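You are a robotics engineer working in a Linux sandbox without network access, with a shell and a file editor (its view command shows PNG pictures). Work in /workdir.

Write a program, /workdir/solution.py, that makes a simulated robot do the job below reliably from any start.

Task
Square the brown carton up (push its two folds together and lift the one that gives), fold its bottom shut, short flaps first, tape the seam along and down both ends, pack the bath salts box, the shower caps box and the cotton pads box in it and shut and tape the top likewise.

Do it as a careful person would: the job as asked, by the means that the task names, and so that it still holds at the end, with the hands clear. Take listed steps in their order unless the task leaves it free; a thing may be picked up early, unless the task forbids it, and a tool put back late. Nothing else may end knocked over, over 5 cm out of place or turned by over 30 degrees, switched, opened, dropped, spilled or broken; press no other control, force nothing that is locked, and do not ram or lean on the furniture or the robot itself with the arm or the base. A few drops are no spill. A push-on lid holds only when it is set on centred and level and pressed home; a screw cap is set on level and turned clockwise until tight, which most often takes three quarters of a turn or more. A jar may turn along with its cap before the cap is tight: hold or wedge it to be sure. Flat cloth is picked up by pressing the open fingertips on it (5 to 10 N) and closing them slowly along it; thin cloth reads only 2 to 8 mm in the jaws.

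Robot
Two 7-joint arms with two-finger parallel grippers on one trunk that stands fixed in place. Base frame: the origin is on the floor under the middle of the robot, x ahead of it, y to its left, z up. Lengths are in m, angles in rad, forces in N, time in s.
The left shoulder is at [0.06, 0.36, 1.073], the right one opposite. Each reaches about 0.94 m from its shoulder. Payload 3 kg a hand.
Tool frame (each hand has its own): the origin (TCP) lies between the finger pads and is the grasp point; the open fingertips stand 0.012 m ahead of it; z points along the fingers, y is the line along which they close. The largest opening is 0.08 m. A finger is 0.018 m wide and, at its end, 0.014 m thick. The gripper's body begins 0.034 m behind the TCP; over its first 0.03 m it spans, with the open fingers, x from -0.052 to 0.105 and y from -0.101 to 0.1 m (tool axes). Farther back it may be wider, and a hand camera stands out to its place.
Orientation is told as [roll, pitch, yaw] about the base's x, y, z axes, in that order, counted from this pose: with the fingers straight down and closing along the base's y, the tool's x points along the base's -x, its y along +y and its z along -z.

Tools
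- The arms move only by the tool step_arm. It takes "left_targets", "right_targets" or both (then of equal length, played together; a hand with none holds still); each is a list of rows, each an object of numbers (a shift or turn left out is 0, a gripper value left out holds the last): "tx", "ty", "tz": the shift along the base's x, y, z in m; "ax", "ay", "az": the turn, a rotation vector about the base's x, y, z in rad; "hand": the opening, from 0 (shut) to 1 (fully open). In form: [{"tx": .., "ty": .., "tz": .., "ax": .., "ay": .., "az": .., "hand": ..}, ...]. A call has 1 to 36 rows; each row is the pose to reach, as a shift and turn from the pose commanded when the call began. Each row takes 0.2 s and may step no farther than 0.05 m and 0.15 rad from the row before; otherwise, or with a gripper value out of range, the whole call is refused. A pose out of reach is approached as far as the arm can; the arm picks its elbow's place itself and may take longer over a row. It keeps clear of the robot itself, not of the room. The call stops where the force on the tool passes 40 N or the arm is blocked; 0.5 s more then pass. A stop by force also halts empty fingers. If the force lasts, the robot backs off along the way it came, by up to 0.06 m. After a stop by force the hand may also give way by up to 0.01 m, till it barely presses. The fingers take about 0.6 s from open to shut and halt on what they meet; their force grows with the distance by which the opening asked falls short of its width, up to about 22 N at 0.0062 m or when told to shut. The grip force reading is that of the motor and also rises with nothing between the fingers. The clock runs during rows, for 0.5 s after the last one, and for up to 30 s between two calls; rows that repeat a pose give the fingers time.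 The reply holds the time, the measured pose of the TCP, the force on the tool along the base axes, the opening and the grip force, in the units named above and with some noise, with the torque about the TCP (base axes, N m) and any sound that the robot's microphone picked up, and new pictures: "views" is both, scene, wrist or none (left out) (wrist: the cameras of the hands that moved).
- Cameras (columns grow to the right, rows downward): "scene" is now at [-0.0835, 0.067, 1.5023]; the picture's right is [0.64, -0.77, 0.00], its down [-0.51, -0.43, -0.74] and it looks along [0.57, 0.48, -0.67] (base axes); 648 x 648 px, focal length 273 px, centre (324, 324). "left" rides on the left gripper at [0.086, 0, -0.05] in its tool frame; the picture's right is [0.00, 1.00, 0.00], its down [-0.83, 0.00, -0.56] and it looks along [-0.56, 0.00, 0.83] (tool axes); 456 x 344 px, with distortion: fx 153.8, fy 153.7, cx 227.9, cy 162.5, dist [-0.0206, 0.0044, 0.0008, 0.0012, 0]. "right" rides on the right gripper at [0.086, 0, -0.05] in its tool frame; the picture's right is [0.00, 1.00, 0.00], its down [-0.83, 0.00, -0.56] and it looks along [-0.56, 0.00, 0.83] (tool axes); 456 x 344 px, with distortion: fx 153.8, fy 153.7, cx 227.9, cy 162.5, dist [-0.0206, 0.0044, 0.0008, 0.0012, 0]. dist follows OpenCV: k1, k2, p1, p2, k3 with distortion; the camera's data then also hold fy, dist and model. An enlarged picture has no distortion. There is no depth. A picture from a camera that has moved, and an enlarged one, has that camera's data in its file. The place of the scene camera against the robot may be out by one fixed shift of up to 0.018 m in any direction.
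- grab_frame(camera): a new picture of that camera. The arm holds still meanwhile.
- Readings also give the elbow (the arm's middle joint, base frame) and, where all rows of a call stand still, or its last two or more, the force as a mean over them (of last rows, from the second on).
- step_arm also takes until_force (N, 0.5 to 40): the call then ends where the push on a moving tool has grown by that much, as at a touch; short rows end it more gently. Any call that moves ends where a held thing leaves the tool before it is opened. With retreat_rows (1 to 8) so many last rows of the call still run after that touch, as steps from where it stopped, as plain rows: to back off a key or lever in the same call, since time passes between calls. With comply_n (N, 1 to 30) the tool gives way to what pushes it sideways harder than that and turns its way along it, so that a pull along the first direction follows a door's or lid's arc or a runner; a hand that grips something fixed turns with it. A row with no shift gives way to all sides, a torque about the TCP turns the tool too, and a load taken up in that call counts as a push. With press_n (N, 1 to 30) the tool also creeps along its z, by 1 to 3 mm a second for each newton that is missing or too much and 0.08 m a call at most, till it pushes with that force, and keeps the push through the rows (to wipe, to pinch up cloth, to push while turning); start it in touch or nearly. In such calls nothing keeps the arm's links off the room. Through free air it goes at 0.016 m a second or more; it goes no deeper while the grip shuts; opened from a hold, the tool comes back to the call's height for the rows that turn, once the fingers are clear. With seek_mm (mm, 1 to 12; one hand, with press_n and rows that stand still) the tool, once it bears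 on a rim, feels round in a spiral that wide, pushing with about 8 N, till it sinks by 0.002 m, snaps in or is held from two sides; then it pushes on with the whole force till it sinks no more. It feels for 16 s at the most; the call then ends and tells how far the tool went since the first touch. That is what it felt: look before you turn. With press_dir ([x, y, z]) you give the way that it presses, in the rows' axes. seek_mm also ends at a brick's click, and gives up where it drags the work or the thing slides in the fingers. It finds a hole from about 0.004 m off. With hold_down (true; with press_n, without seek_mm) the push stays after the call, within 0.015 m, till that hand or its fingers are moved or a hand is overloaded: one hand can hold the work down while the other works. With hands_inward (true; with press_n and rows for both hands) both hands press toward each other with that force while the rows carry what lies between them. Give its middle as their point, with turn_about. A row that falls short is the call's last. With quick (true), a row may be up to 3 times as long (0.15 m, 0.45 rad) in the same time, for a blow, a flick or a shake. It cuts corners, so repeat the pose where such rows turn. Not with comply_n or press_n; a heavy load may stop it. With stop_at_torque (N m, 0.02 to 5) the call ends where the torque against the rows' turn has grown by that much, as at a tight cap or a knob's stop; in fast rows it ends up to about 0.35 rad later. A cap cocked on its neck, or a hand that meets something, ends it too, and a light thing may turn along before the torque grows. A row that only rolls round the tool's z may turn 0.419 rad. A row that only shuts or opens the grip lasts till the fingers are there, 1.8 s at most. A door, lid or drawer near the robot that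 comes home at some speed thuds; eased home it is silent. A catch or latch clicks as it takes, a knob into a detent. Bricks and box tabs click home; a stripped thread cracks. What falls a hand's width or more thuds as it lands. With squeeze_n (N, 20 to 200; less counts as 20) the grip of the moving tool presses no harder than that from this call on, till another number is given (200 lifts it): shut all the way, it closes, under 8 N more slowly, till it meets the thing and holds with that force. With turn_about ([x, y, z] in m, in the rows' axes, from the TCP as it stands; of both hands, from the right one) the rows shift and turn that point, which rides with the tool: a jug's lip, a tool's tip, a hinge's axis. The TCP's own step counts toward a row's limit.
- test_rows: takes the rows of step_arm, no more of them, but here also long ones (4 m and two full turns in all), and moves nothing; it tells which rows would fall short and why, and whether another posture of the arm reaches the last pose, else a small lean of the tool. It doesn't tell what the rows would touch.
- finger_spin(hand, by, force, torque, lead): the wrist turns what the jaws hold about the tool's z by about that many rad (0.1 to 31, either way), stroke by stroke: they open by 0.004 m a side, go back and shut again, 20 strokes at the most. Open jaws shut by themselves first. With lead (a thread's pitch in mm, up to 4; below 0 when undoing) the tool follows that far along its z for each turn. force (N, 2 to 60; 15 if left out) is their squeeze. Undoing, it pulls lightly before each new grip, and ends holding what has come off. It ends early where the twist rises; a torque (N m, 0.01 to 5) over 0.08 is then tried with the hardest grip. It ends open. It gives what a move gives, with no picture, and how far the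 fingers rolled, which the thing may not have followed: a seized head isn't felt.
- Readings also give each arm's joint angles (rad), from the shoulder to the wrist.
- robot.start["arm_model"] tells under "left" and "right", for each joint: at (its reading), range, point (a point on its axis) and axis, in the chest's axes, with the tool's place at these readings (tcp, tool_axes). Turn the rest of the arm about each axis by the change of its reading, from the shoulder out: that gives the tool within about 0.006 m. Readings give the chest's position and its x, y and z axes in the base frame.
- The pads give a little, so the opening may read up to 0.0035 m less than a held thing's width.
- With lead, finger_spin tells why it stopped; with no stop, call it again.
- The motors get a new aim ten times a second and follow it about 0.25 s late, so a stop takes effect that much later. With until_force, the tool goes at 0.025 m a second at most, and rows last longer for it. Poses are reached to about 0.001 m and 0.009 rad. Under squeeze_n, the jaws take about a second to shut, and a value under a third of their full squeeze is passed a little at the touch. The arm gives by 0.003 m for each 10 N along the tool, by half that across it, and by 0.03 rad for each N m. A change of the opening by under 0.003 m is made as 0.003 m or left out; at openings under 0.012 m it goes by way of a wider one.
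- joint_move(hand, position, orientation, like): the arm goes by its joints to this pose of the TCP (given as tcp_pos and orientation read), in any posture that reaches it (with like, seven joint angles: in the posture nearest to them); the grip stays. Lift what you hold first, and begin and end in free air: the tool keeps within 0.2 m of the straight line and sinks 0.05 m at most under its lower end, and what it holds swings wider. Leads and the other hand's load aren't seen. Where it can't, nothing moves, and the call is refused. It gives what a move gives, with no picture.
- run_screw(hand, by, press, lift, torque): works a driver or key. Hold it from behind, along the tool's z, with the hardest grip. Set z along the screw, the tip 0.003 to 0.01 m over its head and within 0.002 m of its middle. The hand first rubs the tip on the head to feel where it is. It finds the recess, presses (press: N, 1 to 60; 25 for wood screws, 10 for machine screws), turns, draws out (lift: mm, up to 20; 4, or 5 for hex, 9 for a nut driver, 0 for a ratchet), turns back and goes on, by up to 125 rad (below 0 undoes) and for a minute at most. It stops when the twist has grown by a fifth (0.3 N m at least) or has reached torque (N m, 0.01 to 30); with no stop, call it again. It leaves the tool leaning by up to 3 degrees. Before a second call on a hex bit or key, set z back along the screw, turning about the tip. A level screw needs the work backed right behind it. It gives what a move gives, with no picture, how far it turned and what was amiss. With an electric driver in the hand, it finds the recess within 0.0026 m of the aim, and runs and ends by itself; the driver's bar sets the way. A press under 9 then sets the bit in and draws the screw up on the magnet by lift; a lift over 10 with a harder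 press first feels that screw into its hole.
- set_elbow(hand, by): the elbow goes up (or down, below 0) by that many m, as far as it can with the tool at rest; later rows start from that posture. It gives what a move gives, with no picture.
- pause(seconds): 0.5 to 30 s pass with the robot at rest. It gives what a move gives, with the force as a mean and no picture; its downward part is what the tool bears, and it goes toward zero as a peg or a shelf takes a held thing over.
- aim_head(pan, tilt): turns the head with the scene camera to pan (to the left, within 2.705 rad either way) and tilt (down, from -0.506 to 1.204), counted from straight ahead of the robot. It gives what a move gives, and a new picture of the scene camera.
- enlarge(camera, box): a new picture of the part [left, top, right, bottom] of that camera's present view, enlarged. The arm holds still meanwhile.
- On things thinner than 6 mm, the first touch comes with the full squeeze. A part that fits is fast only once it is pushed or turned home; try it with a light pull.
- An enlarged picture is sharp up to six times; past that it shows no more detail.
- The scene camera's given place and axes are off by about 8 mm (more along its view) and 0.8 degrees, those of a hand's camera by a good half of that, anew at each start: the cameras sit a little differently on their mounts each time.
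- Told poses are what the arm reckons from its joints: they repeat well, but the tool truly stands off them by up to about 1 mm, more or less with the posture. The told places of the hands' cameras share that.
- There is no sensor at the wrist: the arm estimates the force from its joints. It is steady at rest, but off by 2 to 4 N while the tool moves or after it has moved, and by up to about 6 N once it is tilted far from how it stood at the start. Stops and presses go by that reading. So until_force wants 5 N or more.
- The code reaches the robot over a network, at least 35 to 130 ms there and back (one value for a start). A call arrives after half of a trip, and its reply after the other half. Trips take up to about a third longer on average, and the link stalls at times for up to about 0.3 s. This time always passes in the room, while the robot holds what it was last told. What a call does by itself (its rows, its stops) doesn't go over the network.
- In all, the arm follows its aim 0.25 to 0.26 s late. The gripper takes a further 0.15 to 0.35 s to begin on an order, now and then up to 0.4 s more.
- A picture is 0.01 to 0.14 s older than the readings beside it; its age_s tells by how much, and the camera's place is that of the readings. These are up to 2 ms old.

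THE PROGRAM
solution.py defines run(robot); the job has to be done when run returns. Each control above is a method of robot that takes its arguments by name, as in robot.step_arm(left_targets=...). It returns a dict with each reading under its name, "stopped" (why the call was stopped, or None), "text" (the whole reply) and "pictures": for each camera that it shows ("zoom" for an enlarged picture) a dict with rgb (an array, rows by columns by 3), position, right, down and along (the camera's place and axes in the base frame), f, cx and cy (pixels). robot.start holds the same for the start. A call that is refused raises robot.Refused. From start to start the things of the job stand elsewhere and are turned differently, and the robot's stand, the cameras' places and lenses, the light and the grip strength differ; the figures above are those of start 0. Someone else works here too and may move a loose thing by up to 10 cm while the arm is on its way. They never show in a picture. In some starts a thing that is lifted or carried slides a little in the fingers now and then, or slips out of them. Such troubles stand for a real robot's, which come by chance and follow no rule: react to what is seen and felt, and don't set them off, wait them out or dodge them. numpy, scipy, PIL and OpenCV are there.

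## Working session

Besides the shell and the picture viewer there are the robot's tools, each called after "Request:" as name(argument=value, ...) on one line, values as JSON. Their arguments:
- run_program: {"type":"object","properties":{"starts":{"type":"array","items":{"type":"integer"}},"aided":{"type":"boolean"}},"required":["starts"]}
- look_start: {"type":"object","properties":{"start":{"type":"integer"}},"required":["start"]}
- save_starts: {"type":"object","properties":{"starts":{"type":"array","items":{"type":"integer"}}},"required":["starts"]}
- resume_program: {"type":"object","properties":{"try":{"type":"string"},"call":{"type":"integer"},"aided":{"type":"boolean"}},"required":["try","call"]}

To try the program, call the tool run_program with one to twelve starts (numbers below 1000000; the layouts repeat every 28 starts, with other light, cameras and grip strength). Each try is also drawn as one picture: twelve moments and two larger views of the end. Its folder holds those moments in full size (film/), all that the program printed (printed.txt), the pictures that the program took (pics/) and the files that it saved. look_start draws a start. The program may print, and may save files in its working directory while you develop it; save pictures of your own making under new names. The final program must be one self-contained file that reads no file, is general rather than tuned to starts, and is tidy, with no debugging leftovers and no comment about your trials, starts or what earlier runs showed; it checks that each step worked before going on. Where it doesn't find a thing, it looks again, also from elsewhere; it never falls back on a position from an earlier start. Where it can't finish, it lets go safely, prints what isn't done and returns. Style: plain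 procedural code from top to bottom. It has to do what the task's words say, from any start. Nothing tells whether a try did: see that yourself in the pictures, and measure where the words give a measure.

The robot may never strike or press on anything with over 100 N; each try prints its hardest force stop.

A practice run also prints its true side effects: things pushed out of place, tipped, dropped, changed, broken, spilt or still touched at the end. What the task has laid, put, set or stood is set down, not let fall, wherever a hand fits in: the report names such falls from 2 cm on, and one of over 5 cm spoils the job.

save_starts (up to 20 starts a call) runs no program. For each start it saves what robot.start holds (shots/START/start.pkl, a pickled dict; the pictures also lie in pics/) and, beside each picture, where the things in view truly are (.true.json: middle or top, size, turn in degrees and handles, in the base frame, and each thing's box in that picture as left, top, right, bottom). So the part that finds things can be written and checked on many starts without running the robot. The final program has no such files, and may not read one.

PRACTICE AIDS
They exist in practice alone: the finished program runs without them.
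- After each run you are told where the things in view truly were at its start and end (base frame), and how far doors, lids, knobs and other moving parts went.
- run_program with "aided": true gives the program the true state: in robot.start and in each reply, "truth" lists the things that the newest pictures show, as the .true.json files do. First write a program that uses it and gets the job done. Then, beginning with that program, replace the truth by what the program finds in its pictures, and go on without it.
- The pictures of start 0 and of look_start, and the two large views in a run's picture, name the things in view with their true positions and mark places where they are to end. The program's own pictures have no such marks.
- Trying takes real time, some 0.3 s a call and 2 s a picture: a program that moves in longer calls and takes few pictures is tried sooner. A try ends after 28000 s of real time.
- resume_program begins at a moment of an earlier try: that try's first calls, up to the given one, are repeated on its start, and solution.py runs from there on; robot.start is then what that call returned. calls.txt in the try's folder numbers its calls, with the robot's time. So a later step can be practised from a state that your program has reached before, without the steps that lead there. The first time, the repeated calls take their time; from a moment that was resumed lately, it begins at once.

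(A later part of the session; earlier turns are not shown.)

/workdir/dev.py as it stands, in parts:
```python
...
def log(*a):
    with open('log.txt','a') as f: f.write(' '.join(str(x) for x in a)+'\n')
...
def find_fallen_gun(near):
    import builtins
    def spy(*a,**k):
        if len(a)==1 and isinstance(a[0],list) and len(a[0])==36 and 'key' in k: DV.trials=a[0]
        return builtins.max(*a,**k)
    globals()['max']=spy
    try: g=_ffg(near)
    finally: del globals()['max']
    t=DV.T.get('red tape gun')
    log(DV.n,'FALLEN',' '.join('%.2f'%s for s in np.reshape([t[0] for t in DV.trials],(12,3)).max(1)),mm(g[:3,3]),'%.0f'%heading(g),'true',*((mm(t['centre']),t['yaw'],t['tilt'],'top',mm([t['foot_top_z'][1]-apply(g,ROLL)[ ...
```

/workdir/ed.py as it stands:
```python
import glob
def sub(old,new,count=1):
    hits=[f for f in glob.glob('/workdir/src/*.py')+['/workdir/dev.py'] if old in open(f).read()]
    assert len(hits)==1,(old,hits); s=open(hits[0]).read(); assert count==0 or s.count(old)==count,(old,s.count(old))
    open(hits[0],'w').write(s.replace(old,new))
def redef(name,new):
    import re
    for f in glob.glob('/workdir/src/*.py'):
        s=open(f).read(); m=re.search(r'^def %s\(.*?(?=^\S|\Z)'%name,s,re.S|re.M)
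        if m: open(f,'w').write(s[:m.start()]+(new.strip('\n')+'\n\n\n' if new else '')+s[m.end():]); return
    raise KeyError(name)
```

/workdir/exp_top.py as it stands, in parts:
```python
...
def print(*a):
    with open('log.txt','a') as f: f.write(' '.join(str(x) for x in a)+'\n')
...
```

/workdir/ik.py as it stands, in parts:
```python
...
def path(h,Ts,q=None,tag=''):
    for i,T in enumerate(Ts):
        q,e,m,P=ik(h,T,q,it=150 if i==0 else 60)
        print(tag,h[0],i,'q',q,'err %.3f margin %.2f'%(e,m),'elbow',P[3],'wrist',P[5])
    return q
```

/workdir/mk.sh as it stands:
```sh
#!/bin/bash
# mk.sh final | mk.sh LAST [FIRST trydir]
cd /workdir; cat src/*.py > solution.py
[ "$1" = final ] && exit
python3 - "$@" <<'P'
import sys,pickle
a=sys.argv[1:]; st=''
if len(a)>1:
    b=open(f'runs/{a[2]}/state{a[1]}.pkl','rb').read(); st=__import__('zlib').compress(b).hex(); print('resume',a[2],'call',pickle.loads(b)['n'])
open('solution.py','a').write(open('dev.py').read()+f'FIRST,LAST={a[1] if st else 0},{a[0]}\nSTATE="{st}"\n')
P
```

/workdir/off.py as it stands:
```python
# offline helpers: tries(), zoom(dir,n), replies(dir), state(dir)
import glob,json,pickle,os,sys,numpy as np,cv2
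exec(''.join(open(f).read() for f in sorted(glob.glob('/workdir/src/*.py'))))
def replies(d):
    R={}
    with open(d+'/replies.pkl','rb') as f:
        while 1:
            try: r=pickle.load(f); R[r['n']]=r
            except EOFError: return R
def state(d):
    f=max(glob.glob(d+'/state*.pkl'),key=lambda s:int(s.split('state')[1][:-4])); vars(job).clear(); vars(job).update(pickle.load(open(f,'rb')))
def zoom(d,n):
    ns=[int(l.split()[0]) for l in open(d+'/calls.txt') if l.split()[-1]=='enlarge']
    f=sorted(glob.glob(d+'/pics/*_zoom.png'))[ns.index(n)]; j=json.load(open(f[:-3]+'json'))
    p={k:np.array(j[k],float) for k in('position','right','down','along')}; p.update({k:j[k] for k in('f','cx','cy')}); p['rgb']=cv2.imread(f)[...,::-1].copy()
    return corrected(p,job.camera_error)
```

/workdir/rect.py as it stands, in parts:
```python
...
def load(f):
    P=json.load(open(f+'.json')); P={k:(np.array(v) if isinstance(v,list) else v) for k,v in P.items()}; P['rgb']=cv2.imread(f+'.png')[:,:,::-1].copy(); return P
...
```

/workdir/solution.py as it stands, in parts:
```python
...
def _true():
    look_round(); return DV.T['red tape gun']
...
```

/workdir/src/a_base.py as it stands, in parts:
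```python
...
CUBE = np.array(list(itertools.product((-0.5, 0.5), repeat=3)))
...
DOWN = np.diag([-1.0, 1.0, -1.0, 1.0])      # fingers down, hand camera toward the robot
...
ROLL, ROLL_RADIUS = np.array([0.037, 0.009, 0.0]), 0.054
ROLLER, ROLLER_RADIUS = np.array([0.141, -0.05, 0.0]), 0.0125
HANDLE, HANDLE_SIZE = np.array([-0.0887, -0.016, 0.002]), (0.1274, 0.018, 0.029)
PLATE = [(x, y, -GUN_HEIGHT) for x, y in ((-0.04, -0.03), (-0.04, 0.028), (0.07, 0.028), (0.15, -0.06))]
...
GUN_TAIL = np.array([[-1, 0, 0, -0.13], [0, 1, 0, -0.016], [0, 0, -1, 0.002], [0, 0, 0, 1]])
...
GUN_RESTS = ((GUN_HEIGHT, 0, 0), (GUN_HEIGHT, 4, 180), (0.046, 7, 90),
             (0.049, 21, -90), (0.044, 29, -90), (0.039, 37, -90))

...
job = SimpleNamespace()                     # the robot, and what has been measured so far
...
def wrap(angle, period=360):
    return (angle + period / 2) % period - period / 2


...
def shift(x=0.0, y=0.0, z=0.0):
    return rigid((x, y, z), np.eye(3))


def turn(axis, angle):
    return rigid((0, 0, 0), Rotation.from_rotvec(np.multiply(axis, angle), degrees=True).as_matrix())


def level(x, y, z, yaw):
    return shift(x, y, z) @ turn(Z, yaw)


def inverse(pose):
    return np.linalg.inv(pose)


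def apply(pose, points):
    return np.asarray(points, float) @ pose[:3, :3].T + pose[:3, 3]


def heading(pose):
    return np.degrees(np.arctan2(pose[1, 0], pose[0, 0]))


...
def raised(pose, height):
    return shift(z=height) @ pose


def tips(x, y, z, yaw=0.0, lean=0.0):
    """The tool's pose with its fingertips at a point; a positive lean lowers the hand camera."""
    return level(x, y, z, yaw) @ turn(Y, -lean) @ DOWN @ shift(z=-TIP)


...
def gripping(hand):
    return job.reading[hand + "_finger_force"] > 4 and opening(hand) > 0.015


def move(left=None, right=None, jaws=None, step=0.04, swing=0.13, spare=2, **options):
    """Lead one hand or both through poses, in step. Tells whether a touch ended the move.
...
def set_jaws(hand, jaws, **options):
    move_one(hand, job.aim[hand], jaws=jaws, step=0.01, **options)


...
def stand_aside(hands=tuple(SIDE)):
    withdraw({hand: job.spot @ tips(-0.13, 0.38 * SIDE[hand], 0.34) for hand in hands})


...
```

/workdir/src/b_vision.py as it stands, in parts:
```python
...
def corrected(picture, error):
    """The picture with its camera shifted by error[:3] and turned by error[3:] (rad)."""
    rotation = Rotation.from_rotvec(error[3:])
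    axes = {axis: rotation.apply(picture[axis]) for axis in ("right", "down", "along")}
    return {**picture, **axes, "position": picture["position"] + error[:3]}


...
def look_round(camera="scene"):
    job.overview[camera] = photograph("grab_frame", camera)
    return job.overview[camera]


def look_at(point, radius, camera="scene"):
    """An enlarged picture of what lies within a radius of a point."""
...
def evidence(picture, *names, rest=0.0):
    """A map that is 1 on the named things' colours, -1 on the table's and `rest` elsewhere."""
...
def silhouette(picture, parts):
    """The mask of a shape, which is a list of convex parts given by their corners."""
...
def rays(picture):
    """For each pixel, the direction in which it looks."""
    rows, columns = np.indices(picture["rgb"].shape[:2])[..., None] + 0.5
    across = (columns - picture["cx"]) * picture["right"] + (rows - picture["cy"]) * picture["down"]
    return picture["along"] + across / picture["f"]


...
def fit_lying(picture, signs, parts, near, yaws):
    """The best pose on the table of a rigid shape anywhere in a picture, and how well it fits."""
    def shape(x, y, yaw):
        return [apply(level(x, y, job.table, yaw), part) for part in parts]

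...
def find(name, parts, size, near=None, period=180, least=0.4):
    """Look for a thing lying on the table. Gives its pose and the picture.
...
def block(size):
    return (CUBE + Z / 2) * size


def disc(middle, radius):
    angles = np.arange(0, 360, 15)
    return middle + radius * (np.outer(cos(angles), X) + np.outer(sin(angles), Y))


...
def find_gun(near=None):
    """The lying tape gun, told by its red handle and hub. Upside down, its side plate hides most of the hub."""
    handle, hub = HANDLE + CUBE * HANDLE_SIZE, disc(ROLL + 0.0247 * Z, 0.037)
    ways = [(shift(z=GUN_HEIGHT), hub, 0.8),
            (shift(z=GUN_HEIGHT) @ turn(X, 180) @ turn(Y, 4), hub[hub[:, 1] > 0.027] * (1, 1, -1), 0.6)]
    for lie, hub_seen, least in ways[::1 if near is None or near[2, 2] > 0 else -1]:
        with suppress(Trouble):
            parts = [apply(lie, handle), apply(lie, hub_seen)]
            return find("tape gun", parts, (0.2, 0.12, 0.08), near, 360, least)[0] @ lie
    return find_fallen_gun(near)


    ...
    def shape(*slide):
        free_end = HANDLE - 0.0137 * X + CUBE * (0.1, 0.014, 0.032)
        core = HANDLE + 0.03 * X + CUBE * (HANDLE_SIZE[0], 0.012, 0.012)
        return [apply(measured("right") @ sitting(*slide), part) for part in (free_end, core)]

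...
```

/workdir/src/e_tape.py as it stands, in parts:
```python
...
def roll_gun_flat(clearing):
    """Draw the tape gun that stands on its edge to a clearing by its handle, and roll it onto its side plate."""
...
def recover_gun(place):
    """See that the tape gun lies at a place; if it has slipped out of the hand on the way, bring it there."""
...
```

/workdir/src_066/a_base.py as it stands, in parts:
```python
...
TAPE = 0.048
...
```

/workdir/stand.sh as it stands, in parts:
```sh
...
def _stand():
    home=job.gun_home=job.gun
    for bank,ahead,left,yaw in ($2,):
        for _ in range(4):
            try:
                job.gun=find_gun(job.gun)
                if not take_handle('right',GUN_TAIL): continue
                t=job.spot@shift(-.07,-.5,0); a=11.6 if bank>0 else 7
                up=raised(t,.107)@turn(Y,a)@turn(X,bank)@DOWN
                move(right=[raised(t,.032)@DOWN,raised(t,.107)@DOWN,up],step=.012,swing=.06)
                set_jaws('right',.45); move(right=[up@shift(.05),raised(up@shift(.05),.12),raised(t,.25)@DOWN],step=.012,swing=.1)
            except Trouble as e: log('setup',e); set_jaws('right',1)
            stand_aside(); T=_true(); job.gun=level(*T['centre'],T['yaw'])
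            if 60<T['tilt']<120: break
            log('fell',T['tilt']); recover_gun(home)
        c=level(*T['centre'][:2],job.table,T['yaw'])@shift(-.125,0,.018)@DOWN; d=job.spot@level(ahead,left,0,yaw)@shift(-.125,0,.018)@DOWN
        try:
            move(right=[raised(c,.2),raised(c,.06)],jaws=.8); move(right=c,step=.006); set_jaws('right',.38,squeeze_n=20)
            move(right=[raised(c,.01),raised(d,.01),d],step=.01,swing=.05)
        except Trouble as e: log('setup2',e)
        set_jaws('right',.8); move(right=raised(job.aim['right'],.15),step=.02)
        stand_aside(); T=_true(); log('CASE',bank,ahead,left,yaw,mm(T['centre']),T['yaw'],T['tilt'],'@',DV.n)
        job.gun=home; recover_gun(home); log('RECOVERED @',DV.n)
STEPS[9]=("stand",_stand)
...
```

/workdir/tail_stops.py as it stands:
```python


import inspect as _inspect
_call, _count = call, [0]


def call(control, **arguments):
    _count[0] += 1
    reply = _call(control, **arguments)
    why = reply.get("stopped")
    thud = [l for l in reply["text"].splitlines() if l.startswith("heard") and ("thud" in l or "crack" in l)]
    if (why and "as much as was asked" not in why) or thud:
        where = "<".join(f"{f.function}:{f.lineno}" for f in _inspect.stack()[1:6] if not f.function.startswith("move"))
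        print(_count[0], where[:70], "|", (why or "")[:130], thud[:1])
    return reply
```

Request:
resume_program(try="119_start151", call=169, aided=true)

```text
start 151: the program ran to its end; ended at 1101 s after 620 calls; force stops 0; side effects: none; picture: runs/127_start151/film.png
truly, at the start (base frame, m): bath salts box middle [0.608, -0.138, 0.772], turned 16.0 degrees; brown carton inside top [0.656, -0.31, 0.82], turned -135.0 degrees; shower caps box middle [0.623, -0.012, 0.763], turned 57.0 degrees; cotton pads box middle [0.763, -0.087, 0.774], turned -67.0 degrees; brown carton right bottom flap middle [0.506, -0.407, 0.751], turned to -0.0 degrees (shut 90.0, open 0.0); brown carton back bottom flap middle [0.528, -0.38, 0.758], turned to 0.0 degrees (shut 90.0, open 0.0); brown carton back wall middle [0.587, -0.439, 0.758], turned to 178.0 degrees (shut 90.0, open 0.0); brown carton back top flap middle [0.647, -0.498, 0.758], turned to 0.0 degrees (shut 90.0, open 0.0); brown carton front bottom flap middle [0.626, -0.28, 0.749], turned to 0.0 degrees (shut 90.0, open 0.0); brown carton left bottom flap middle [0.654, -0.258, 0.755], turned to 0.0 degrees (shut 90.0, open 0.0); brown carton left wall middle [0.71, -0.315, 0.755], turned to 2.0 degrees (shut 90.0, open 0.0); red tape gun middle [0.588, -0.716, 0.776], turned 13.0 degrees; brown carton front top flap middle [0.745, -0.398, 0.749], turned to 0.0 degrees (shut 90.0, open 0.0)
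truly, at the end (base frame, m): brown carton middle [0.623, -0.016, 0.866], turned -177.0 degrees; bath salts box middle [0.679, 0.22, 0.772], turned -8.0 degrees; brown carton inside top [0.627, -0.088, 0.908], turned -177.0 degrees; shower caps box middle [0.57, 0.244, 0.763], turned -8.0 degrees; cotton pads box middle [0.79, 0.195, 0.774], turned -8.0 degrees; red tape gun middle [0.478, -0.259, 0.788], turned -13.0 degrees; brown carton back bottom flap middle [0.626, -0.133, 0.937], turned to 49.9 degrees (shut 90.0, open 0.0); brown carton back wall middle [0.627, -0.16, 0.866], turned to 91.7 degrees (shut 90.0, open 0.0); brown carton right bottom flap middle [0.554, -0.093, 0.908], turned to 93.9 degrees (shut 90.0, open 0.0); brown carton right wall middle [0.518, -0.094, 0.866], turned to 88.3 degrees (shut 90.0, open 0.0)
truly, parts that move: brown carton right bottom flap turns from 90 (shut) to 0 (open) degrees: -0 at the start, -0 to 93.9 on the way, 93.9 at the end; brown carton back bottom flap turns from 90 (shut) to 0 (open) degrees: 0 at the start, 0 to 49.9 on the way, 49.9 at the end; brown carton back wall turns from 90 (shut) to 0 (open) degrees: 178 at the start, 91.7 to 178 on the way, 91.7 at the end; brown carton back top flap turns from 90 (shut) to 0 (open) degrees: 0 at the start, 0 to 1.2 on the way, 1.2 at the end; brown carton front bottom flap turns from 90 (shut) to 0 (open) degrees: 0 at the start, 0 to 49.8 on the way, 49.8 at the end; brown carton left bottom flap turns from 90 (shut) to 0 (open) degrees: 0 at the start, 0 to 94.4 on the way, 94.4 at the end; brown carton left wall turns from 90 (shut) to 0 (open) degrees: 2 at the start, 2 to 88.3 on the way, 88.3 at the end; brown carton front top flap turns from 90 (shut)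 to 0 (open) degrees: 0 at the start, 0 to 1 on the way, 1 at the end
```

```bash
cd /workdir && grep -vE " spot | tape g " runs/127_start151/log.txt | cut -c1-200
```

```text
== 9 stand @169 t306
   [180] stopped in row 33 (right hand): the held thing left the tool
setup stopped in row 33 (right hand): the held thing left the tool; the commanded pose is now the measured one
fell 0
190 FALLEN 0.91 0.49 0.19 0.52 0.50 0.50 0.85 0.19 0.47 0.53 0.53 0.54 (599,-566,776) -0 true (600,-569,776) -1.0 0 top (-25)
CASE 90 0.0 -0.45 30 (561,-533,793) 22.0 90 @ 230
247 FALLEN -0.11 0.19 0.91 -0.08 -0.13 -0.14 0.03 0.25 0.85 0.61 0.56 0.55 (557,-531,793) 22 true (561,-533,793) 22.0 90 top (12)
262 FALLEN 0.93 0.27 0.33 0.55 0.53 0.52 0.83 -0.05 0.49 0.49 0.52 0.52 (656,-520,776) -15 true (657,-521,776) -15.0 0 top (-25)
RECOVERED @ 278
   [290] stopped in row 3 (right hand): the held thing left the tool
setup stopped in row 3 (right hand): the held thing left the tool; the commanded pose is now the measured one
fell 0
302 FALLEN 0.92 0.44 0.21 0.55 0.51 0.49 0.86 0.22 0.46 0.55 0.55 0.52 (592,-627,776) -10 true (594,-629,776) -11.0 0 top (-25)
CASE -90 0.05 -0.3 -20 (633,-391,796) -28.0 90 @ 344
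375 FALLEN -0.13 -0.21 0.54 0.54 0.56 0.57 0.07 -0.03 0.21 0.58 0.59 0.52 (641,-382,791) -31 true (633,-391,796) -28.0 90 top (55)
   [377] touch
412 FALLEN -0.08 -0.23 0.57 0.54 0.54 0.55 0.06 -0.05 0.20 0.57 0.58 0.52 (641,-383,791) -31 true (633,-391,796) -28.0 90 top (55)
   [414] touch
449 FALLEN -0.21 -0.22 0.53 0.53 0.52 0.56 0.05 -0.05 0.18 0.58 0.57 0.51 (642,-389,796) -29 true (634,-391,796) -28.0 90 top (55)
465 FALLEN 0.92 0.46 0.25 0.50 0.47 0.48 0.88 0.06 0.51 0.51 0.53 0.53 (650,-472,776) 4 true (651,-474,776) 4.0 0 top (-25)
RECOVERED @ 482
CASE -90 -0.105 -0.19 -3 (478,-259,788) -13.0 90 @ 509
529 FALLEN 0.17 0.23 0.77 0.76 0.76 0.76 0.17 0.33 0.23 0.57 0.63 0.64 (471,-258,793) -17 true (478,-259,788) -13.0 90 top (66)
552 FALLEN 0.17 0.23 0.78 0.76 0.77 0.76 0.17 0.33 0.24 0.57 0.64 0.65 (472,-258,793) -17 true (478,-259,788) -13.0 90 top (66)
575 FALLEN 0.17 0.23 0.77 0.76 0.77 0.76 0.17 0.33 0.23 0.56 0.61 0.63 (472,-258,793) -17 true (478,-259,788) -13.0 90 top (66)
598 FALLEN 0.17 0.23 0.77 0.76 0.77 0.76 0.17 0.33 0.24 0.58 0.63 0.65 (471,-258,793) -17 true (478,-259,788) -13.0 90 top (66)
621 FALLEN 0.17 0.23 0.77 0.76 0.77 0.76 0.17 0.33 0.23 0.54 0.63 0.64 (471,-258,793) -17 true (478,-259,788) -13.0 90 top (66)
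644 FALLEN 0.17 0.23 0.77 0.76 0.76 0.76 0.17 0.33 0.24 0.57 0.63 0.62 (471,-258,793) -17 true (478,-259,788) -13.0 90 top (66)
667 FALLEN 0.17 0.23 0.77 0.75 0.76 0.76 0.17 0.33 0.23 0.56 0.62 0.64 (471,-258,793) -17 true (478,-259,788) -13.0 90 top (66)
690 FALLEN 0.17 0.23 0.77 0.76 0.77 0.76 0.16 0.33 0.24 0.57 0.64 0.65 (471,-258,793) -17 true (478,-259,788) -13.0 90 top (66)
713 FALLEN 0.17 0.23 0.78 0.76 0.77 0.76 0.17 0.33 0.24 0.56 0.64 0.65 (472,-258,793) -17 true (478,-259,788) -13.0 90 top (66)
736 FALLEN 0.17 0.23 0.77 0.76 0.77 0.76 0.17 0.34 0.24 0.57 0.63 0.64 (471,-258,793) -17 true (478,-259,788) -13.0 90 top (66)
759 FALLEN 0.17 0.23 0.77 0.76 0.77 0.76 0.17 0.34 0.24 0.58 0.65 0.66 (471,-258,793) -17 true (478,-259,788) -13.0 90 top (66)
782 FALLEN 0.17 0.23 0.78 0.76 0.77 0.76 0.17 0.33 0.23 0.57 0.63 0.64 (472,-258,793) -17 true (478,-259,788) -13.0 90 top (66)
FAIL @788 Trouble('the tape gun cannot be brought back') [('_stand', 1683), ('recover_gun', 1251)] w92 b:94,93,49,49 t:0,0,1,1 [-0.689, -0.541, 0.271, 2.347, 0.138, 1.319, -0.496] [-0.372, -0.511, 0.1
```

```bash
cd /workdir; python3 - <<'E'
from ed import *
redef('find_fallen_gun','''def gun_likeness(gun, picture, red_signs, tape_signs):
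    """How well a picture shows red and tape where a tape gun at this pose has them."""
    side = np.sign(apply(inverse(gun), picture["position"])[2])
    ribbon = np.array([ROLL + (0.04, 0.03, 0), ROLLER + 0.006, ROLLER - 0.006])
    tape_parts = [np.vstack([face + TAPE / 2 * Z, face - TAPE / 2 * Z]) for face in (disc(ROLL, ROLL_RADIUS), ribbon)]
    red_parts = [HANDLE + CUBE * HANDLE_SIZE, disc(ROLL + side * TAPE / 2 * Z, HUB_RADIUS)]
    brown, red, hidden = (silhouette(picture, [apply(gun, part) for part in parts])
                          for parts in (tape_parts, red_parts, [PLATE] if side < 0 else []))
    return cv2.mean(np.where(red, red_signs, tape_signs), (brown | red) & ~hidden)[0]


def find_fallen_gun(near):
    """The tape gun's handle, fitted at each rest; of these poses, the one that two cameras bear out best."""
    clear_view()
    middle = find("tape gun", [block(HANDLE_SIZE)], (0.2, 0.12, 0.08), near, least=0.6)[0][:3, 3]
    views, guns = [], []
    for camera in ("scene", "right"):
        look_round(camera)
        picture = look_at(middle, 0.27, camera)
        red_signs, tape_signs = evidence(picture, "tape gun"), evidence(picture, "tape")
        views.append((picture, red_signs, tape_signs))
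        off_roll = red_signs - 2 * cv2.morphologyEx(np.float32(tape_signs > 0), cv2.MORPH_CLOSE, np.ones((90, 90)))
        for (height, pitch, bank), first in itertools.product(GUN_RESTS, range(0, 360, 120)):
            lie = shift(z=height) @ turn(Y, -pitch) @ turn(X, bank)
            handle = [apply(lie, HANDLE + CUBE * HANDLE_SIZE)]
            guns.append(fit_lying(picture, off_roll, handle, middle[:2], range(first, first + 120, 10))[0] @ lie)
    return max(guns, key=lambda gun: sum(gun_likeness(gun, *view) for view in views))
''')
sub('ROLLER, ROLLER_RADIUS = np','TAPE, HUB_RADIUS = 0.0494, 0.037            # the roll\'s width, and its red hub\nROLLER, ROLLER_RADIUS = np')
sub('disc(ROLL + 0.0247 * Z, 0.037)','disc(ROLL + TAPE / 2 * Z, HUB_RADIUS)')
E
cat > st2.py <<'E'
exec(open('off.py').read())
import builtins,time
CASES=[('127_start151',0,n,k) for n,k in((190,0),(247,2),(262,0),(375,3),(465,0),(529,4))]+[('120_start151',31,n,2) for n in(191,216,241,266)]+[('121_start144',62,n,4) for n in(183,249)]+eval(os.environ.get('MORE','[]'))
def pz(d,n,cam):
    ns=[int(l.split()[0]) for l in open(d+'/calls.txt') if l.split()[-1]=='enlarge']
    fs=sorted(glob.glob(d+'/pics/*_zoom.png'),key=lambda f:int(os.path.basename(f).split('_')[0])); f=fs[ns.index(n)-len(ns)]; j=json.load(open(f[:-3]+'json'))
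    p={k:np.array(j[k],float) for k in('position','right','down','along')}; p.update({k:j[k] for k in('f','cx','cy')}); p['rgb']=cv2.imread(f)[...,::-1].copy()
    return {**corrected(p,job.camera_error*(cam=='scene')),'camera':cam}
def one(c):
    global clear_view,look_round,look_at,find,max
    d,off,n,k=c; state('runs/119_'+d[4:]); D='runs/'+d; t=replies(D)[n]['truth']['red tape gun']
    P={'scene':pz(D,n+off-2,'scene'),'right':pz(D,n+off,'right')}
    clear_view=lambda:0; look_round=lambda c:0; look_at=lambda m,r,c:P[c]
    r=rays(P['scene'])[324,324]; o=P['scene']['position']; find=lambda *a,**k:(shift(*(o+r*(job.table-o[2])/r[2])),)
    S=[]
    def max(*a,**k):
        if 'key' in k and len(a[0])==36: S.extend(map(k['key'],a[0]))
        return builtins.max(*a,**k)
    t0=time.process_time(); g=find_fallen_gun(None); s=np.reshape(S,(2,6,3)).max((0,2))
    ims=[]
    for p in P.values():
        im=p['rgb'].copy()
        for part in (HANDLE+CUBE*HANDLE_SIZE,disc(ROLL+TAPE/2*Z,ROLL_RADIUS),PLATE): cv2.drawContours(im,cv2.findContours(silhouette(p,[apply(g,part)]),0,1)[0],-1,(255,255,0),1)
        ims.append(cv2.resize(im,(300,300*im.shape[0]//im.shape[1]),interpolation=cv2.INTER_AREA))
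    cv2.imwrite('/tmp/st_%s_%d.png'%(d[:3],n),np.vstack(ims)[...,::-1])
    return '%s %d want %d got %d %s err %s %.0f t%.0f'%(d[:3],n,k,s.argmax(),s.round(2),(1000*(g[:3,3]-t['centre'])).round(),wrap(heading(g)-t['yaw']),time.process_time()-t0)
import multiprocessing as mp
cv2.setNumThreads(0)
with mp.Pool(4) as p: print('\n'.join(p.map(one,CASES)))
E
python3 st2.py
```

```text
127 190 want 0 got 0 [1.45 0.49 0.58 0.35 0.3  0.29] err [-1.  3.  0.] 1 t2
127 247 want 2 got 2 [-0.25  0.3   1.5   0.26  0.3   0.29] err [ 7.  2. -0.] -0 t2
127 262 want 0 got 0 [1.52 0.07 0.79 0.58 0.52 0.44] err [8. 0. 0.] -0 t2
127 375 want 3 got 3 [-0.21 -0.24  0.6   1.12  0.84  0.7 ] err [ 9.  2. -0.] -0 t2
127 465 want 0 got 0 [1.48 0.28 0.66 0.55 0.49 0.39] err [-0.  2.  0.] 0 t2
127 529 want 4 got 4 [0.25 0.38 0.75 0.92 1.15 1.11] err [-2. -1.  3.] -1 t2
120 191 want 2 got 2 [-0.12  0.23  1.55  0.49  0.42  0.47] err [10.  4. -0.] 0 t2
120 216 want 2 got 2 [-0.32  0.18  1.4   0.04  0.06  0.04] err [ 7.  5. -0.] 0 t2
120 241 want 2 got 2 [-0.35  0.12  1.41  0.04  0.12  0.  ] err [ 6.  4. -0.] 0 t2
120 266 want 2 got 2 [-0.36  0.03  1.41  0.33  0.31  0.25] err [ 5.  4. -0.] 0 t2
121 183 want 4 got 4 [0.47 0.82 0.96 1.13 1.39 1.37] err [-3.  0.  3.] -0 t2
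121 249 want 4 got 4 [0.38 0.7  0.98 1.14 1.43 1.41] err [-2.  3.  3.] 4 t2
```

```bash
cd /workdir && python3 - <<'E'
from ed import *
sub('(0.044, 29, -90), (0.039, 37, -90)','(0.045, 27, -90), (0.041, 33, -90)')
s=open('stand.sh').read()
s=s.replace("        job.gun=home; recover_gun(home); log(","""        if abs(bank)==91: job.gun=find_fallen_gun(None)@turn(X,180)@shift(0,.032); roll_gun_flat(apply(job.spot,(0,-.4,0))); log('overturned',_true()['tilt'])
        job.gun=home; recover_gun(home); log(""")
open('stand.sh','w').write(s)
E
./stand.sh 119_start151 "(-90,-.105,-.19,-3),(91,0,-.45,0),(90,.05,-.35,100),(-90,.0,-.4,150),(90,.0,-.45,-80),(-90,.1,-.19,0)"
```

```text
resume 119_start151 call 169
```

Request:
resume_program(try="119_start151", call=169, aided=true)

```text
start 151: the program ran to its end; ended at 378 s after 49 calls; force stops 0; side effects: none; picture: runs/128_start151/film.png
truly, at the start (base frame, m): bath salts box middle [0.608, -0.138, 0.772], turned 16.0 degrees; brown carton inside top [0.656, -0.31, 0.82], turned -135.0 degrees; shower caps box middle [0.623, -0.012, 0.763], turned 57.0 degrees; cotton pads box middle [0.763, -0.087, 0.774], turned -67.0 degrees; brown carton right bottom flap middle [0.506, -0.407, 0.751], turned to -0.0 degrees (shut 90.0, open 0.0); brown carton back bottom flap middle [0.528, -0.38, 0.758], turned to 0.0 degrees (shut 90.0, open 0.0); brown carton back wall middle [0.587, -0.439, 0.758], turned to 178.0 degrees (shut 90.0, open 0.0); brown carton back top flap middle [0.647, -0.498, 0.758], turned to 0.0 degrees (shut 90.0, open 0.0); brown carton front bottom flap middle [0.626, -0.28, 0.749], turned to 0.0 degrees (shut 90.0, open 0.0); brown carton left bottom flap middle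 [0.654, -0.258, 0.755], turned to 0.0 degrees (shut 90.0, open 0.0); brown carton left wall middle [0.71, -0.315, 0.755], turned to 2.0 degrees (shut 90.0, open 0.0); red tape gun middle [0.588, -0.716, 0.776], turned 13.0 degrees; brown carton front top flap middle [0.745, -0.398, 0.749], turned to 0.0 degrees (shut 90.0, open 0.0)
truly, at the end (base frame, m): brown carton middle [0.623, -0.016, 0.866], turned -177.0 degrees; bath salts box middle [0.679, 0.22, 0.772], turned -8.0 degrees; brown carton inside top [0.627, -0.088, 0.908], turned -177.0 degrees; shower caps box middle [0.57, 0.244, 0.763], turned -8.0 degrees; cotton pads box middle [0.79, 0.195, 0.774], turned -8.0 degrees; red tape gun middle [0.477, -0.258, 0.788], turned -13.0 degrees
truly, parts that move: brown carton right bottom flap turns from 90 (shut) to 0 (open) degrees: -0 at the start, -0 to 93.9 on the way, 93.9 at the end; brown carton back bottom flap turns from 90 (shut) to 0 (open) degrees: 0 at the start, 0 to 49.9 on the way, 49.9 at the end; brown carton back wall turns from 90 (shut) to 0 (open) degrees: 178 at the start, 91.7 to 178 on the way, 91.7 at the end; brown carton back top flap turns from 90 (shut) to 0 (open) degrees: 0 at the start, 0 to 1.2 on the way, 1.2 at the end; brown carton front bottom flap turns from 90 (shut) to 0 (open) degrees: 0 at the start, 0 to 49.8 on the way, 49.8 at the end; brown carton left bottom flap turns from 90 (shut) to 0 (open) degrees: 0 at the start, 0 to 94.4 on the way, 94.4 at the end; brown carton left wall turns from 90 (shut) to 0 (open) degrees: 2 at the start, 2 to 88.3 on the way, 88.3 at the end; brown carton front top flap turns from 90 (shut) to 0 (open) degrees: 0 at the start, 0 to 1 on the way, 1 at the end
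```

```bash
cd /workdir && grep -vE " spot | tape g |^setup stopped" runs/128_start151/log.txt | sed -E 's/FALLEN( -?[0-9.]+){12}/F/; s/ top .*//' | cut -c1-170
```

```text
== 9 stand @169 t306
CASE -90 -0.105 -0.19 -3 (477,-258,788) -13.0 90 @ 196
FAIL @217 ValueError('cannot reshape array of size 144 into shape (12,3)') [('_stand', 1689), ('recover_gun', 1236), ('find_fallen_gun', 1661), ('reshape', 324), ('_wrapf
```

```bash
cd /workdir && sed -i "s/DV.trials=a\[0\]/DV.trials=list(map(k['key'],a[0]))/; s/np.reshape(\[t\[0\] for t in DV.trials\],(12,3)).max(1)/np.reshape(DV.trials,(2,6,3)).max((0,2))/" dev.py; ./stand.sh 119_start151 "(-90,-.105,-.19,-3),(91,0,-.45,0),(90,.05,-.35,100),(-90,.0,-.4,150),(90,.0,-.45,-80),(-90,.1,-.19,0)"
```

```text
resume 119_start151 call 169
```

Request:
resume_program(try="119_start151", call=169, aided=true)

```text
start 151: the program ran to its end; ended at 870 s after 364 calls; force stops 0; side effects: none; picture: runs/129_start151/film.png
truly, at the start (base frame, m): bath salts box middle [0.608, -0.138, 0.772], turned 16.0 degrees; brown carton inside top [0.656, -0.31, 0.82], turned -135.0 degrees; shower caps box middle [0.623, -0.012, 0.763], turned 57.0 degrees; cotton pads box middle [0.763, -0.087, 0.774], turned -67.0 degrees; brown carton right bottom flap middle [0.506, -0.407, 0.751], turned to -0.0 degrees (shut 90.0, open 0.0); brown carton back bottom flap middle [0.528, -0.38, 0.758], turned to 0.0 degrees (shut 90.0, open 0.0); brown carton back wall middle [0.587, -0.439, 0.758], turned to 178.0 degrees (shut 90.0, open 0.0); brown carton back top flap middle [0.647, -0.498, 0.758], turned to 0.0 degrees (shut 90.0, open 0.0); brown carton front bottom flap middle [0.626, -0.28, 0.749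], turned to 0.0 degrees (shut 90.0, open 0.0); brown carton left bottom flap middle [0.654, -0.258, 0.755], turned to 0.0 degrees (shut 90.0, open 0.0); brown carton left wall middle [0.71, -0.315, 0.755], turned to 2.0 degrees (shut 90.0, open 0.0); red tape gun middle [0.588, -0.716, 0.776], turned 13.0 degrees; brown carton front top flap middle [0.745, -0.398, 0.749], turned to 0.0 degrees (shut 90.0, open 0.0)
truly, at the end (base frame, m): brown carton middle [0.623, -0.016, 0.866], turned -177.0 degrees; bath salts box middle [0.679, 0.22, 0.772], turned -8.0 degrees; brown carton inside top [0.627, -0.088, 0.908], turned -177.0 degrees; shower caps box middle [0.57, 0.244, 0.763], turned -8.0 degrees; cotton pads box middle [0.79, 0.195, 0.774], turned -8.0 degrees; leaflet middle [0.962, -0.424, 0.88], turned -107.0 degrees; red tape gun middle [0.682, -0.531, 0.776], turned -179.0 degrees; brown carton back wall middle [0.627, -0.16, 0.866], turned to 91.7 degrees (shut 90.0, open 0.0); brown carton back top flap middle [0.627, -0.159, 0.782], turned to 1.2 degrees (shut 90.0, open 0.0); brown carton left wall middle [0.732, -0.082, 0.866], turned to 88.3 degrees (shut 90.0, open 0.0); brown carton back bottom flap middle [0.626, -0.133, 0.937], turned to 49.9 degrees (shut 90.0, open 0.0); brown carton left top flap middle [0.732, -0.082, 0.786], turned to 0.0 degrees (shut 90.0, open 0.0); brown carton left bottom flap middle [0.696, -0.083, 0.907], turned to 94.4 degrees (shut 90.0, open 0.0)
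truly, parts that move: brown carton right bottom flap turns from 90 (shut) to 0 (open) degrees: -0 at the start, -0 to 93.9 on the way, 93.9 at the end; brown carton back bottom flap turns from 90 (shut) to 0 (open) degrees: 0 at the start, 0 to 49.9 on the way, 49.9 at the end; brown carton back wall turns from 90 (shut) to 0 (open) degrees: 178 at the start, 91.7 to 178 on the way, 91.7 at the end; brown carton back top flap turns from 90 (shut) to 0 (open) degrees: 0 at the start, 0 to 1.2 on the way, 1.2 at the end; brown carton front bottom flap turns from 90 (shut) to 0 (open) degrees: 0 at the start, 0 to 49.8 on the way, 49.8 at the end; brown carton left bottom flap turns from 90 (shut) to 0 (open) degrees: 0 at the start, 0 to 94.4 on the way, 94.4 at the end; brown carton left wall turns from 90 (shut) to 0 (open) degrees: 2 at the start, 2 to 88.3 on the way, 88.3 at the end; brown carton front top flap turns from 90 (shut) to 0 (open) degrees: 0 at the start, 0 to 1 on the way, 1 at the end
```

```bash
cd /workdir && cat > srep.sh <<'E'
grep -vE " spot | tape g |^setup stopped" runs/$1_*/log.txt | sed -E 's/FALLEN/F/; s/ top .*//; s/ 0\./ ./g' | uniq -f 7 | cut -c1-170
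E
sh srep.sh 129
```

```text
== 9 stand @169 t306
CASE -90 -0.105 -0.19 -3 (478,-258,788) -13.0 90 @ 195
215 F .25 .39 .75 .93 1.11 1.16 (479,-260,788) -12 true (478,-258,788) -13.0 90
231 F 1.51 .23 .74 .62 .55 .50 (659,-470,776) -0 true (660,-470,776) .0 0
RECOVERED @ 248
CASE 91 0 -0.45 0 (562,-534,793) -8.0 90 @ 273
280 F -0.06 .31 1.66 .52 .54 .49 (562,-530,793) -8 true (562,-534,793) -8.0 90
overturned 175
308 F -0.15 1.24 .33 -0.08 -0.10 -0.16 (578,-446,776) 5 true (584,-447,774) 4.0 175
RECOVERED @ 326
CASE 90 .05 -0.35 100 (625,-441,793) 92.0 90 @ 351
386 F -0.43 .05 1.35 -0.11 -0.11 -0.14 (633,-442,793) 93 true (625,-441,793) 92.0 90
   [390] stopped in row 6 (right hand): the held thing left the tool
428 F -0.37 .07 1.38 -0.17 -0.15 -0.16 (639,-428,793) 95 true (635,-428,793) 93.0 90
445 F 1.49 .37 .59 .53 .52 .46 (667,-520,776) 2 true (654,-520,776) 2.0 0
RECOVERED @ 461
CASE -90 .0 -0.4 150 (568,-482,796) 142.0 90 @ 488
525 F -0.01 -0.60 .50 1.06 .86 .38 (590,-497,796) 142 true (568,-482,796) 142.0 90
   [532] right hand out of reach, approached as far as the arm can: row 4 (row 4: the arm is stretched; short by .012 m and .0 rad)
FAIL @532 Trouble('a pose is out of reach') [('_stand', 1689), ('recover_gun', 1246), ('roll_gun_flat', 1224), ('move', 224)] w92 b:94,93,49,49 t:0,0,1,1 [-0.681, -0.536,
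```

```bash
cd /workdir && python3 - <<'E'
from ed import *
redef('roll_gun_flat','''def roll_gun_flat(clearing):
    """Draw the tape gun that stands on its edge to a clearing by its handle, and roll it onto its side plate."""
    tail, yaw = apply(job.gun, GUN_TAIL[:3, 3]), wrap(heading(job.gun) - 45) + 45
    grasp = tips(*tail - 0.01 * Z, yaw)
    ends = (*apply(grasp, -0.13 * X)[:2], yaw), (*(clearing + 0.03 * X)[:2], heading(job.spot))
    way = [level(x, y, job.table, angle) @ shift(-0.13, 0, 0.085) @ DOWN for x, y, angle in np.linspace(*ends, 10)]
    rolled = way[-1] @ turn(X, -60 * np.sign(job.gun[:3, 2] @ grasp[:3, 1]))
    halfway, above = (tips(*tail[:2], job.table + 0.26, angle) for angle in (yaw / 2, yaw))
    move(right=[halfway, above, raised(grasp, 0.12)], jaws=0.8)
    move(right=grasp, step=0.005, until_force=8)
    set_jaws("right", 0.34, squeeze_n=20)
    with suppress(Trouble):
        if gripping("right"):
            move(right=[*way, rolled], step=0.012, swing=0.06)
    set_jaws("right", 0.8)
    clear = job.aim["right"] @ shift(z=-0.06)
    move(right=[clear, raised(clear, 0.12), halfway], step=0.02)
    stand_aside(["right"])
''')
E
./stand.sh 119_start151 "(-90,.0,-.4,150),(90,.0,-.45,-80),(-90,.12,-.19,0),(90,0,-.3,-30)"
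```

```text
resume 119_start151 call 169
```

Request:
resume_program(try="119_start151", call=169, aided=true)

```text
start 151: the program ran to its end; ended at 908 s after 370 calls; force stops 0; side effects: none; picture: runs/130_start151/film.png
truly, at the start (base frame, m): bath salts box middle [0.608, -0.138, 0.772], turned 16.0 degrees; brown carton inside top [0.656, -0.31, 0.82], turned -135.0 degrees; shower caps box middle [0.623, -0.012, 0.763], turned 57.0 degrees; cotton pads box middle [0.763, -0.087, 0.774], turned -67.0 degrees; brown carton right bottom flap middle [0.506, -0.407, 0.751], turned to -0.0 degrees (shut 90.0, open 0.0); brown carton back bottom flap middle [0.528, -0.38, 0.758], turned to 0.0 degrees (shut 90.0, open 0.0); brown carton back wall middle [0.587, -0.439, 0.758], turned to 178.0 degrees (shut 90.0, open 0.0); brown carton back top flap middle [0.647, -0.498, 0.758], turned to 0.0 degrees (shut 90.0, open 0.0); brown carton front bottom flap middle [0.626, -0.28, 0.749], turned to 0.0 degrees (shut 90.0, open 0.0); brown carton left bottom flap middle [0.654, -0.258, 0.755], turned to 0.0 degrees (shut 90.0, open 0.0); brown carton left wall middle [0.71, -0.315, 0.755], turned to 2.0 degrees (shut 90.0, open 0.0); red tape gun middle [0.588, -0.716, 0.776], turned 13.0 degrees; brown carton front top flap middle [0.745, -0.398, 0.749], turned to 0.0 degrees (shut 90.0, open 0.0)
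truly, at the end (base frame, m): brown carton middle [0.623, -0.016, 0.866], turned -177.0 degrees; bath salts box middle [0.679, 0.22, 0.772], turned -8.0 degrees; brown carton inside top [0.627, -0.088, 0.908], turned -177.0 degrees; shower caps box middle [0.57, 0.244, 0.763], turned -8.0 degrees; cotton pads box middle [0.79, 0.195, 0.774], turned -8.0 degrees; brown carton back bottom flap middle [0.626, -0.133, 0.937], turned to 49.9 degrees (shut 90.0, open 0.0); brown carton back wall middle [0.627, -0.16, 0.866], turned to 91.7 degrees (shut 90.0, open 0.0); brown carton right bottom flap middle [0.554, -0.093, 0.908], turned to 93.9 degrees (shut 90.0, open 0.0); brown carton right wall middle [0.518, -0.094, 0.866], turned to 88.3 degrees (shut 90.0, open 0.0); red tape gun middle [0.586, -0.713, 0.776], turned 13.0 degrees
truly, parts that move: brown carton right bottom flap turns from 90 (shut) to 0 (open) degrees: -0 at the start, -0 to 93.9 on the way, 93.9 at the end; brown carton back bottom flap turns from 90 (shut) to 0 (open) degrees: 0 at the start, 0 to 49.9 on the way, 49.9 at the end; brown carton back wall turns from 90 (shut) to 0 (open) degrees: 178 at the start, 91.7 to 178 on the way, 91.7 at the end; brown carton back top flap turns from 90 (shut) to 0 (open) degrees: 0 at the start, 0 to 1.2 on the way, 1.2 at the end; brown carton front bottom flap turns from 90 (shut) to 0 (open) degrees: 0 at the start, 0 to 49.8 on the way, 49.8 at the end; brown carton left bottom flap turns from 90 (shut) to 0 (open) degrees: 0 at the start, 0 to 94.4 on the way, 94.4 at the end; brown carton left wall turns from 90 (shut) to 0 (open) degrees: 2 at the start, 2 to 88.3 on the way, 88.3 at the end; brown carton front top flap turns from 90 (shut) to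 0 (open) degrees: 0 at the start, 0 to 1 on the way, 1 at the end
```

```bash
cd /workdir && sh srep.sh 130
```

```text
== 9 stand @169 t306
CASE -90 .0 -0.4 150 (567,-482,796) 142.0 90 @ 196
233 F -0.02 -0.61 .48 1.02 .93 .41 (590,-497,796) 142 true (567,-482,796) 142.0 90
248 F 1.53 .25 .80 .66 .61 .51 (692,-466,776) 0 true (681,-467,776) -1.0 0
RECOVERED @ 264
CASE 90 .0 -0.45 -80 (561,-533,793) -88.0 90 @ 289
309 F .67 .05 1.52 .84 .90 .76 (563,-535,793) -89 true (561,-533,793) -88.0 90
324 F 1.44 .00 .80 .40 .41 .33 (661,-502,776) -19 true (654,-504,776) -20.0 0
RECOVERED @ 340
CASE -90 .12 -0.19 0 (717,-292,796) -8.0 90 @ 366
385 F .02 -0.04 .69 1.19 1.04 .92 (718,-295,796) -8 true (717,-292,796) -8.0 90
   [388] touch
407 F .00 -0.06 .69 1.26 1.12 .99 (728,-289,796) -10 true (717,-292,796) -8.0 90
427 F .28 .29 1.06 1.35 1.25 1.08 (740,-360,796) 17 true (735,-357,796) 17.0 90
442 F 1.48 .32 .62 .49 .50 .43 (653,-475,776) 6 true (654,-476,776) 6.0 0
RECOVERED @ 458
CASE 90 0 -0.3 -30 (582,-386,793) -38.0 90 @ 483
506 F .37 -0.22 1.26 .54 .56 .52 (584,-386,793) -39 true (582,-386,793) -38.0 90
523 F 1.43 -0.15 .79 .34 .29 .26 (659,-505,776) -21 true (652,-506,776) -21.0 0
RECOVERED @ 539
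```

```bash
cd /workdir && ./mk.sh final && python3 lint.py && cp solution.py solution_131.py && rm -rf src_131 && cp -r src src_131 && sed -i 's/(why or "")\[:130\]/(why or "").split(";")[0][11:90]/; s/stack()\[1:6\]/stack()[1:5]/' tail_stops.py && cat tail_stops.py >> solution.py
```

```text
unused set()
undefined set()
long []
1567 lines
```

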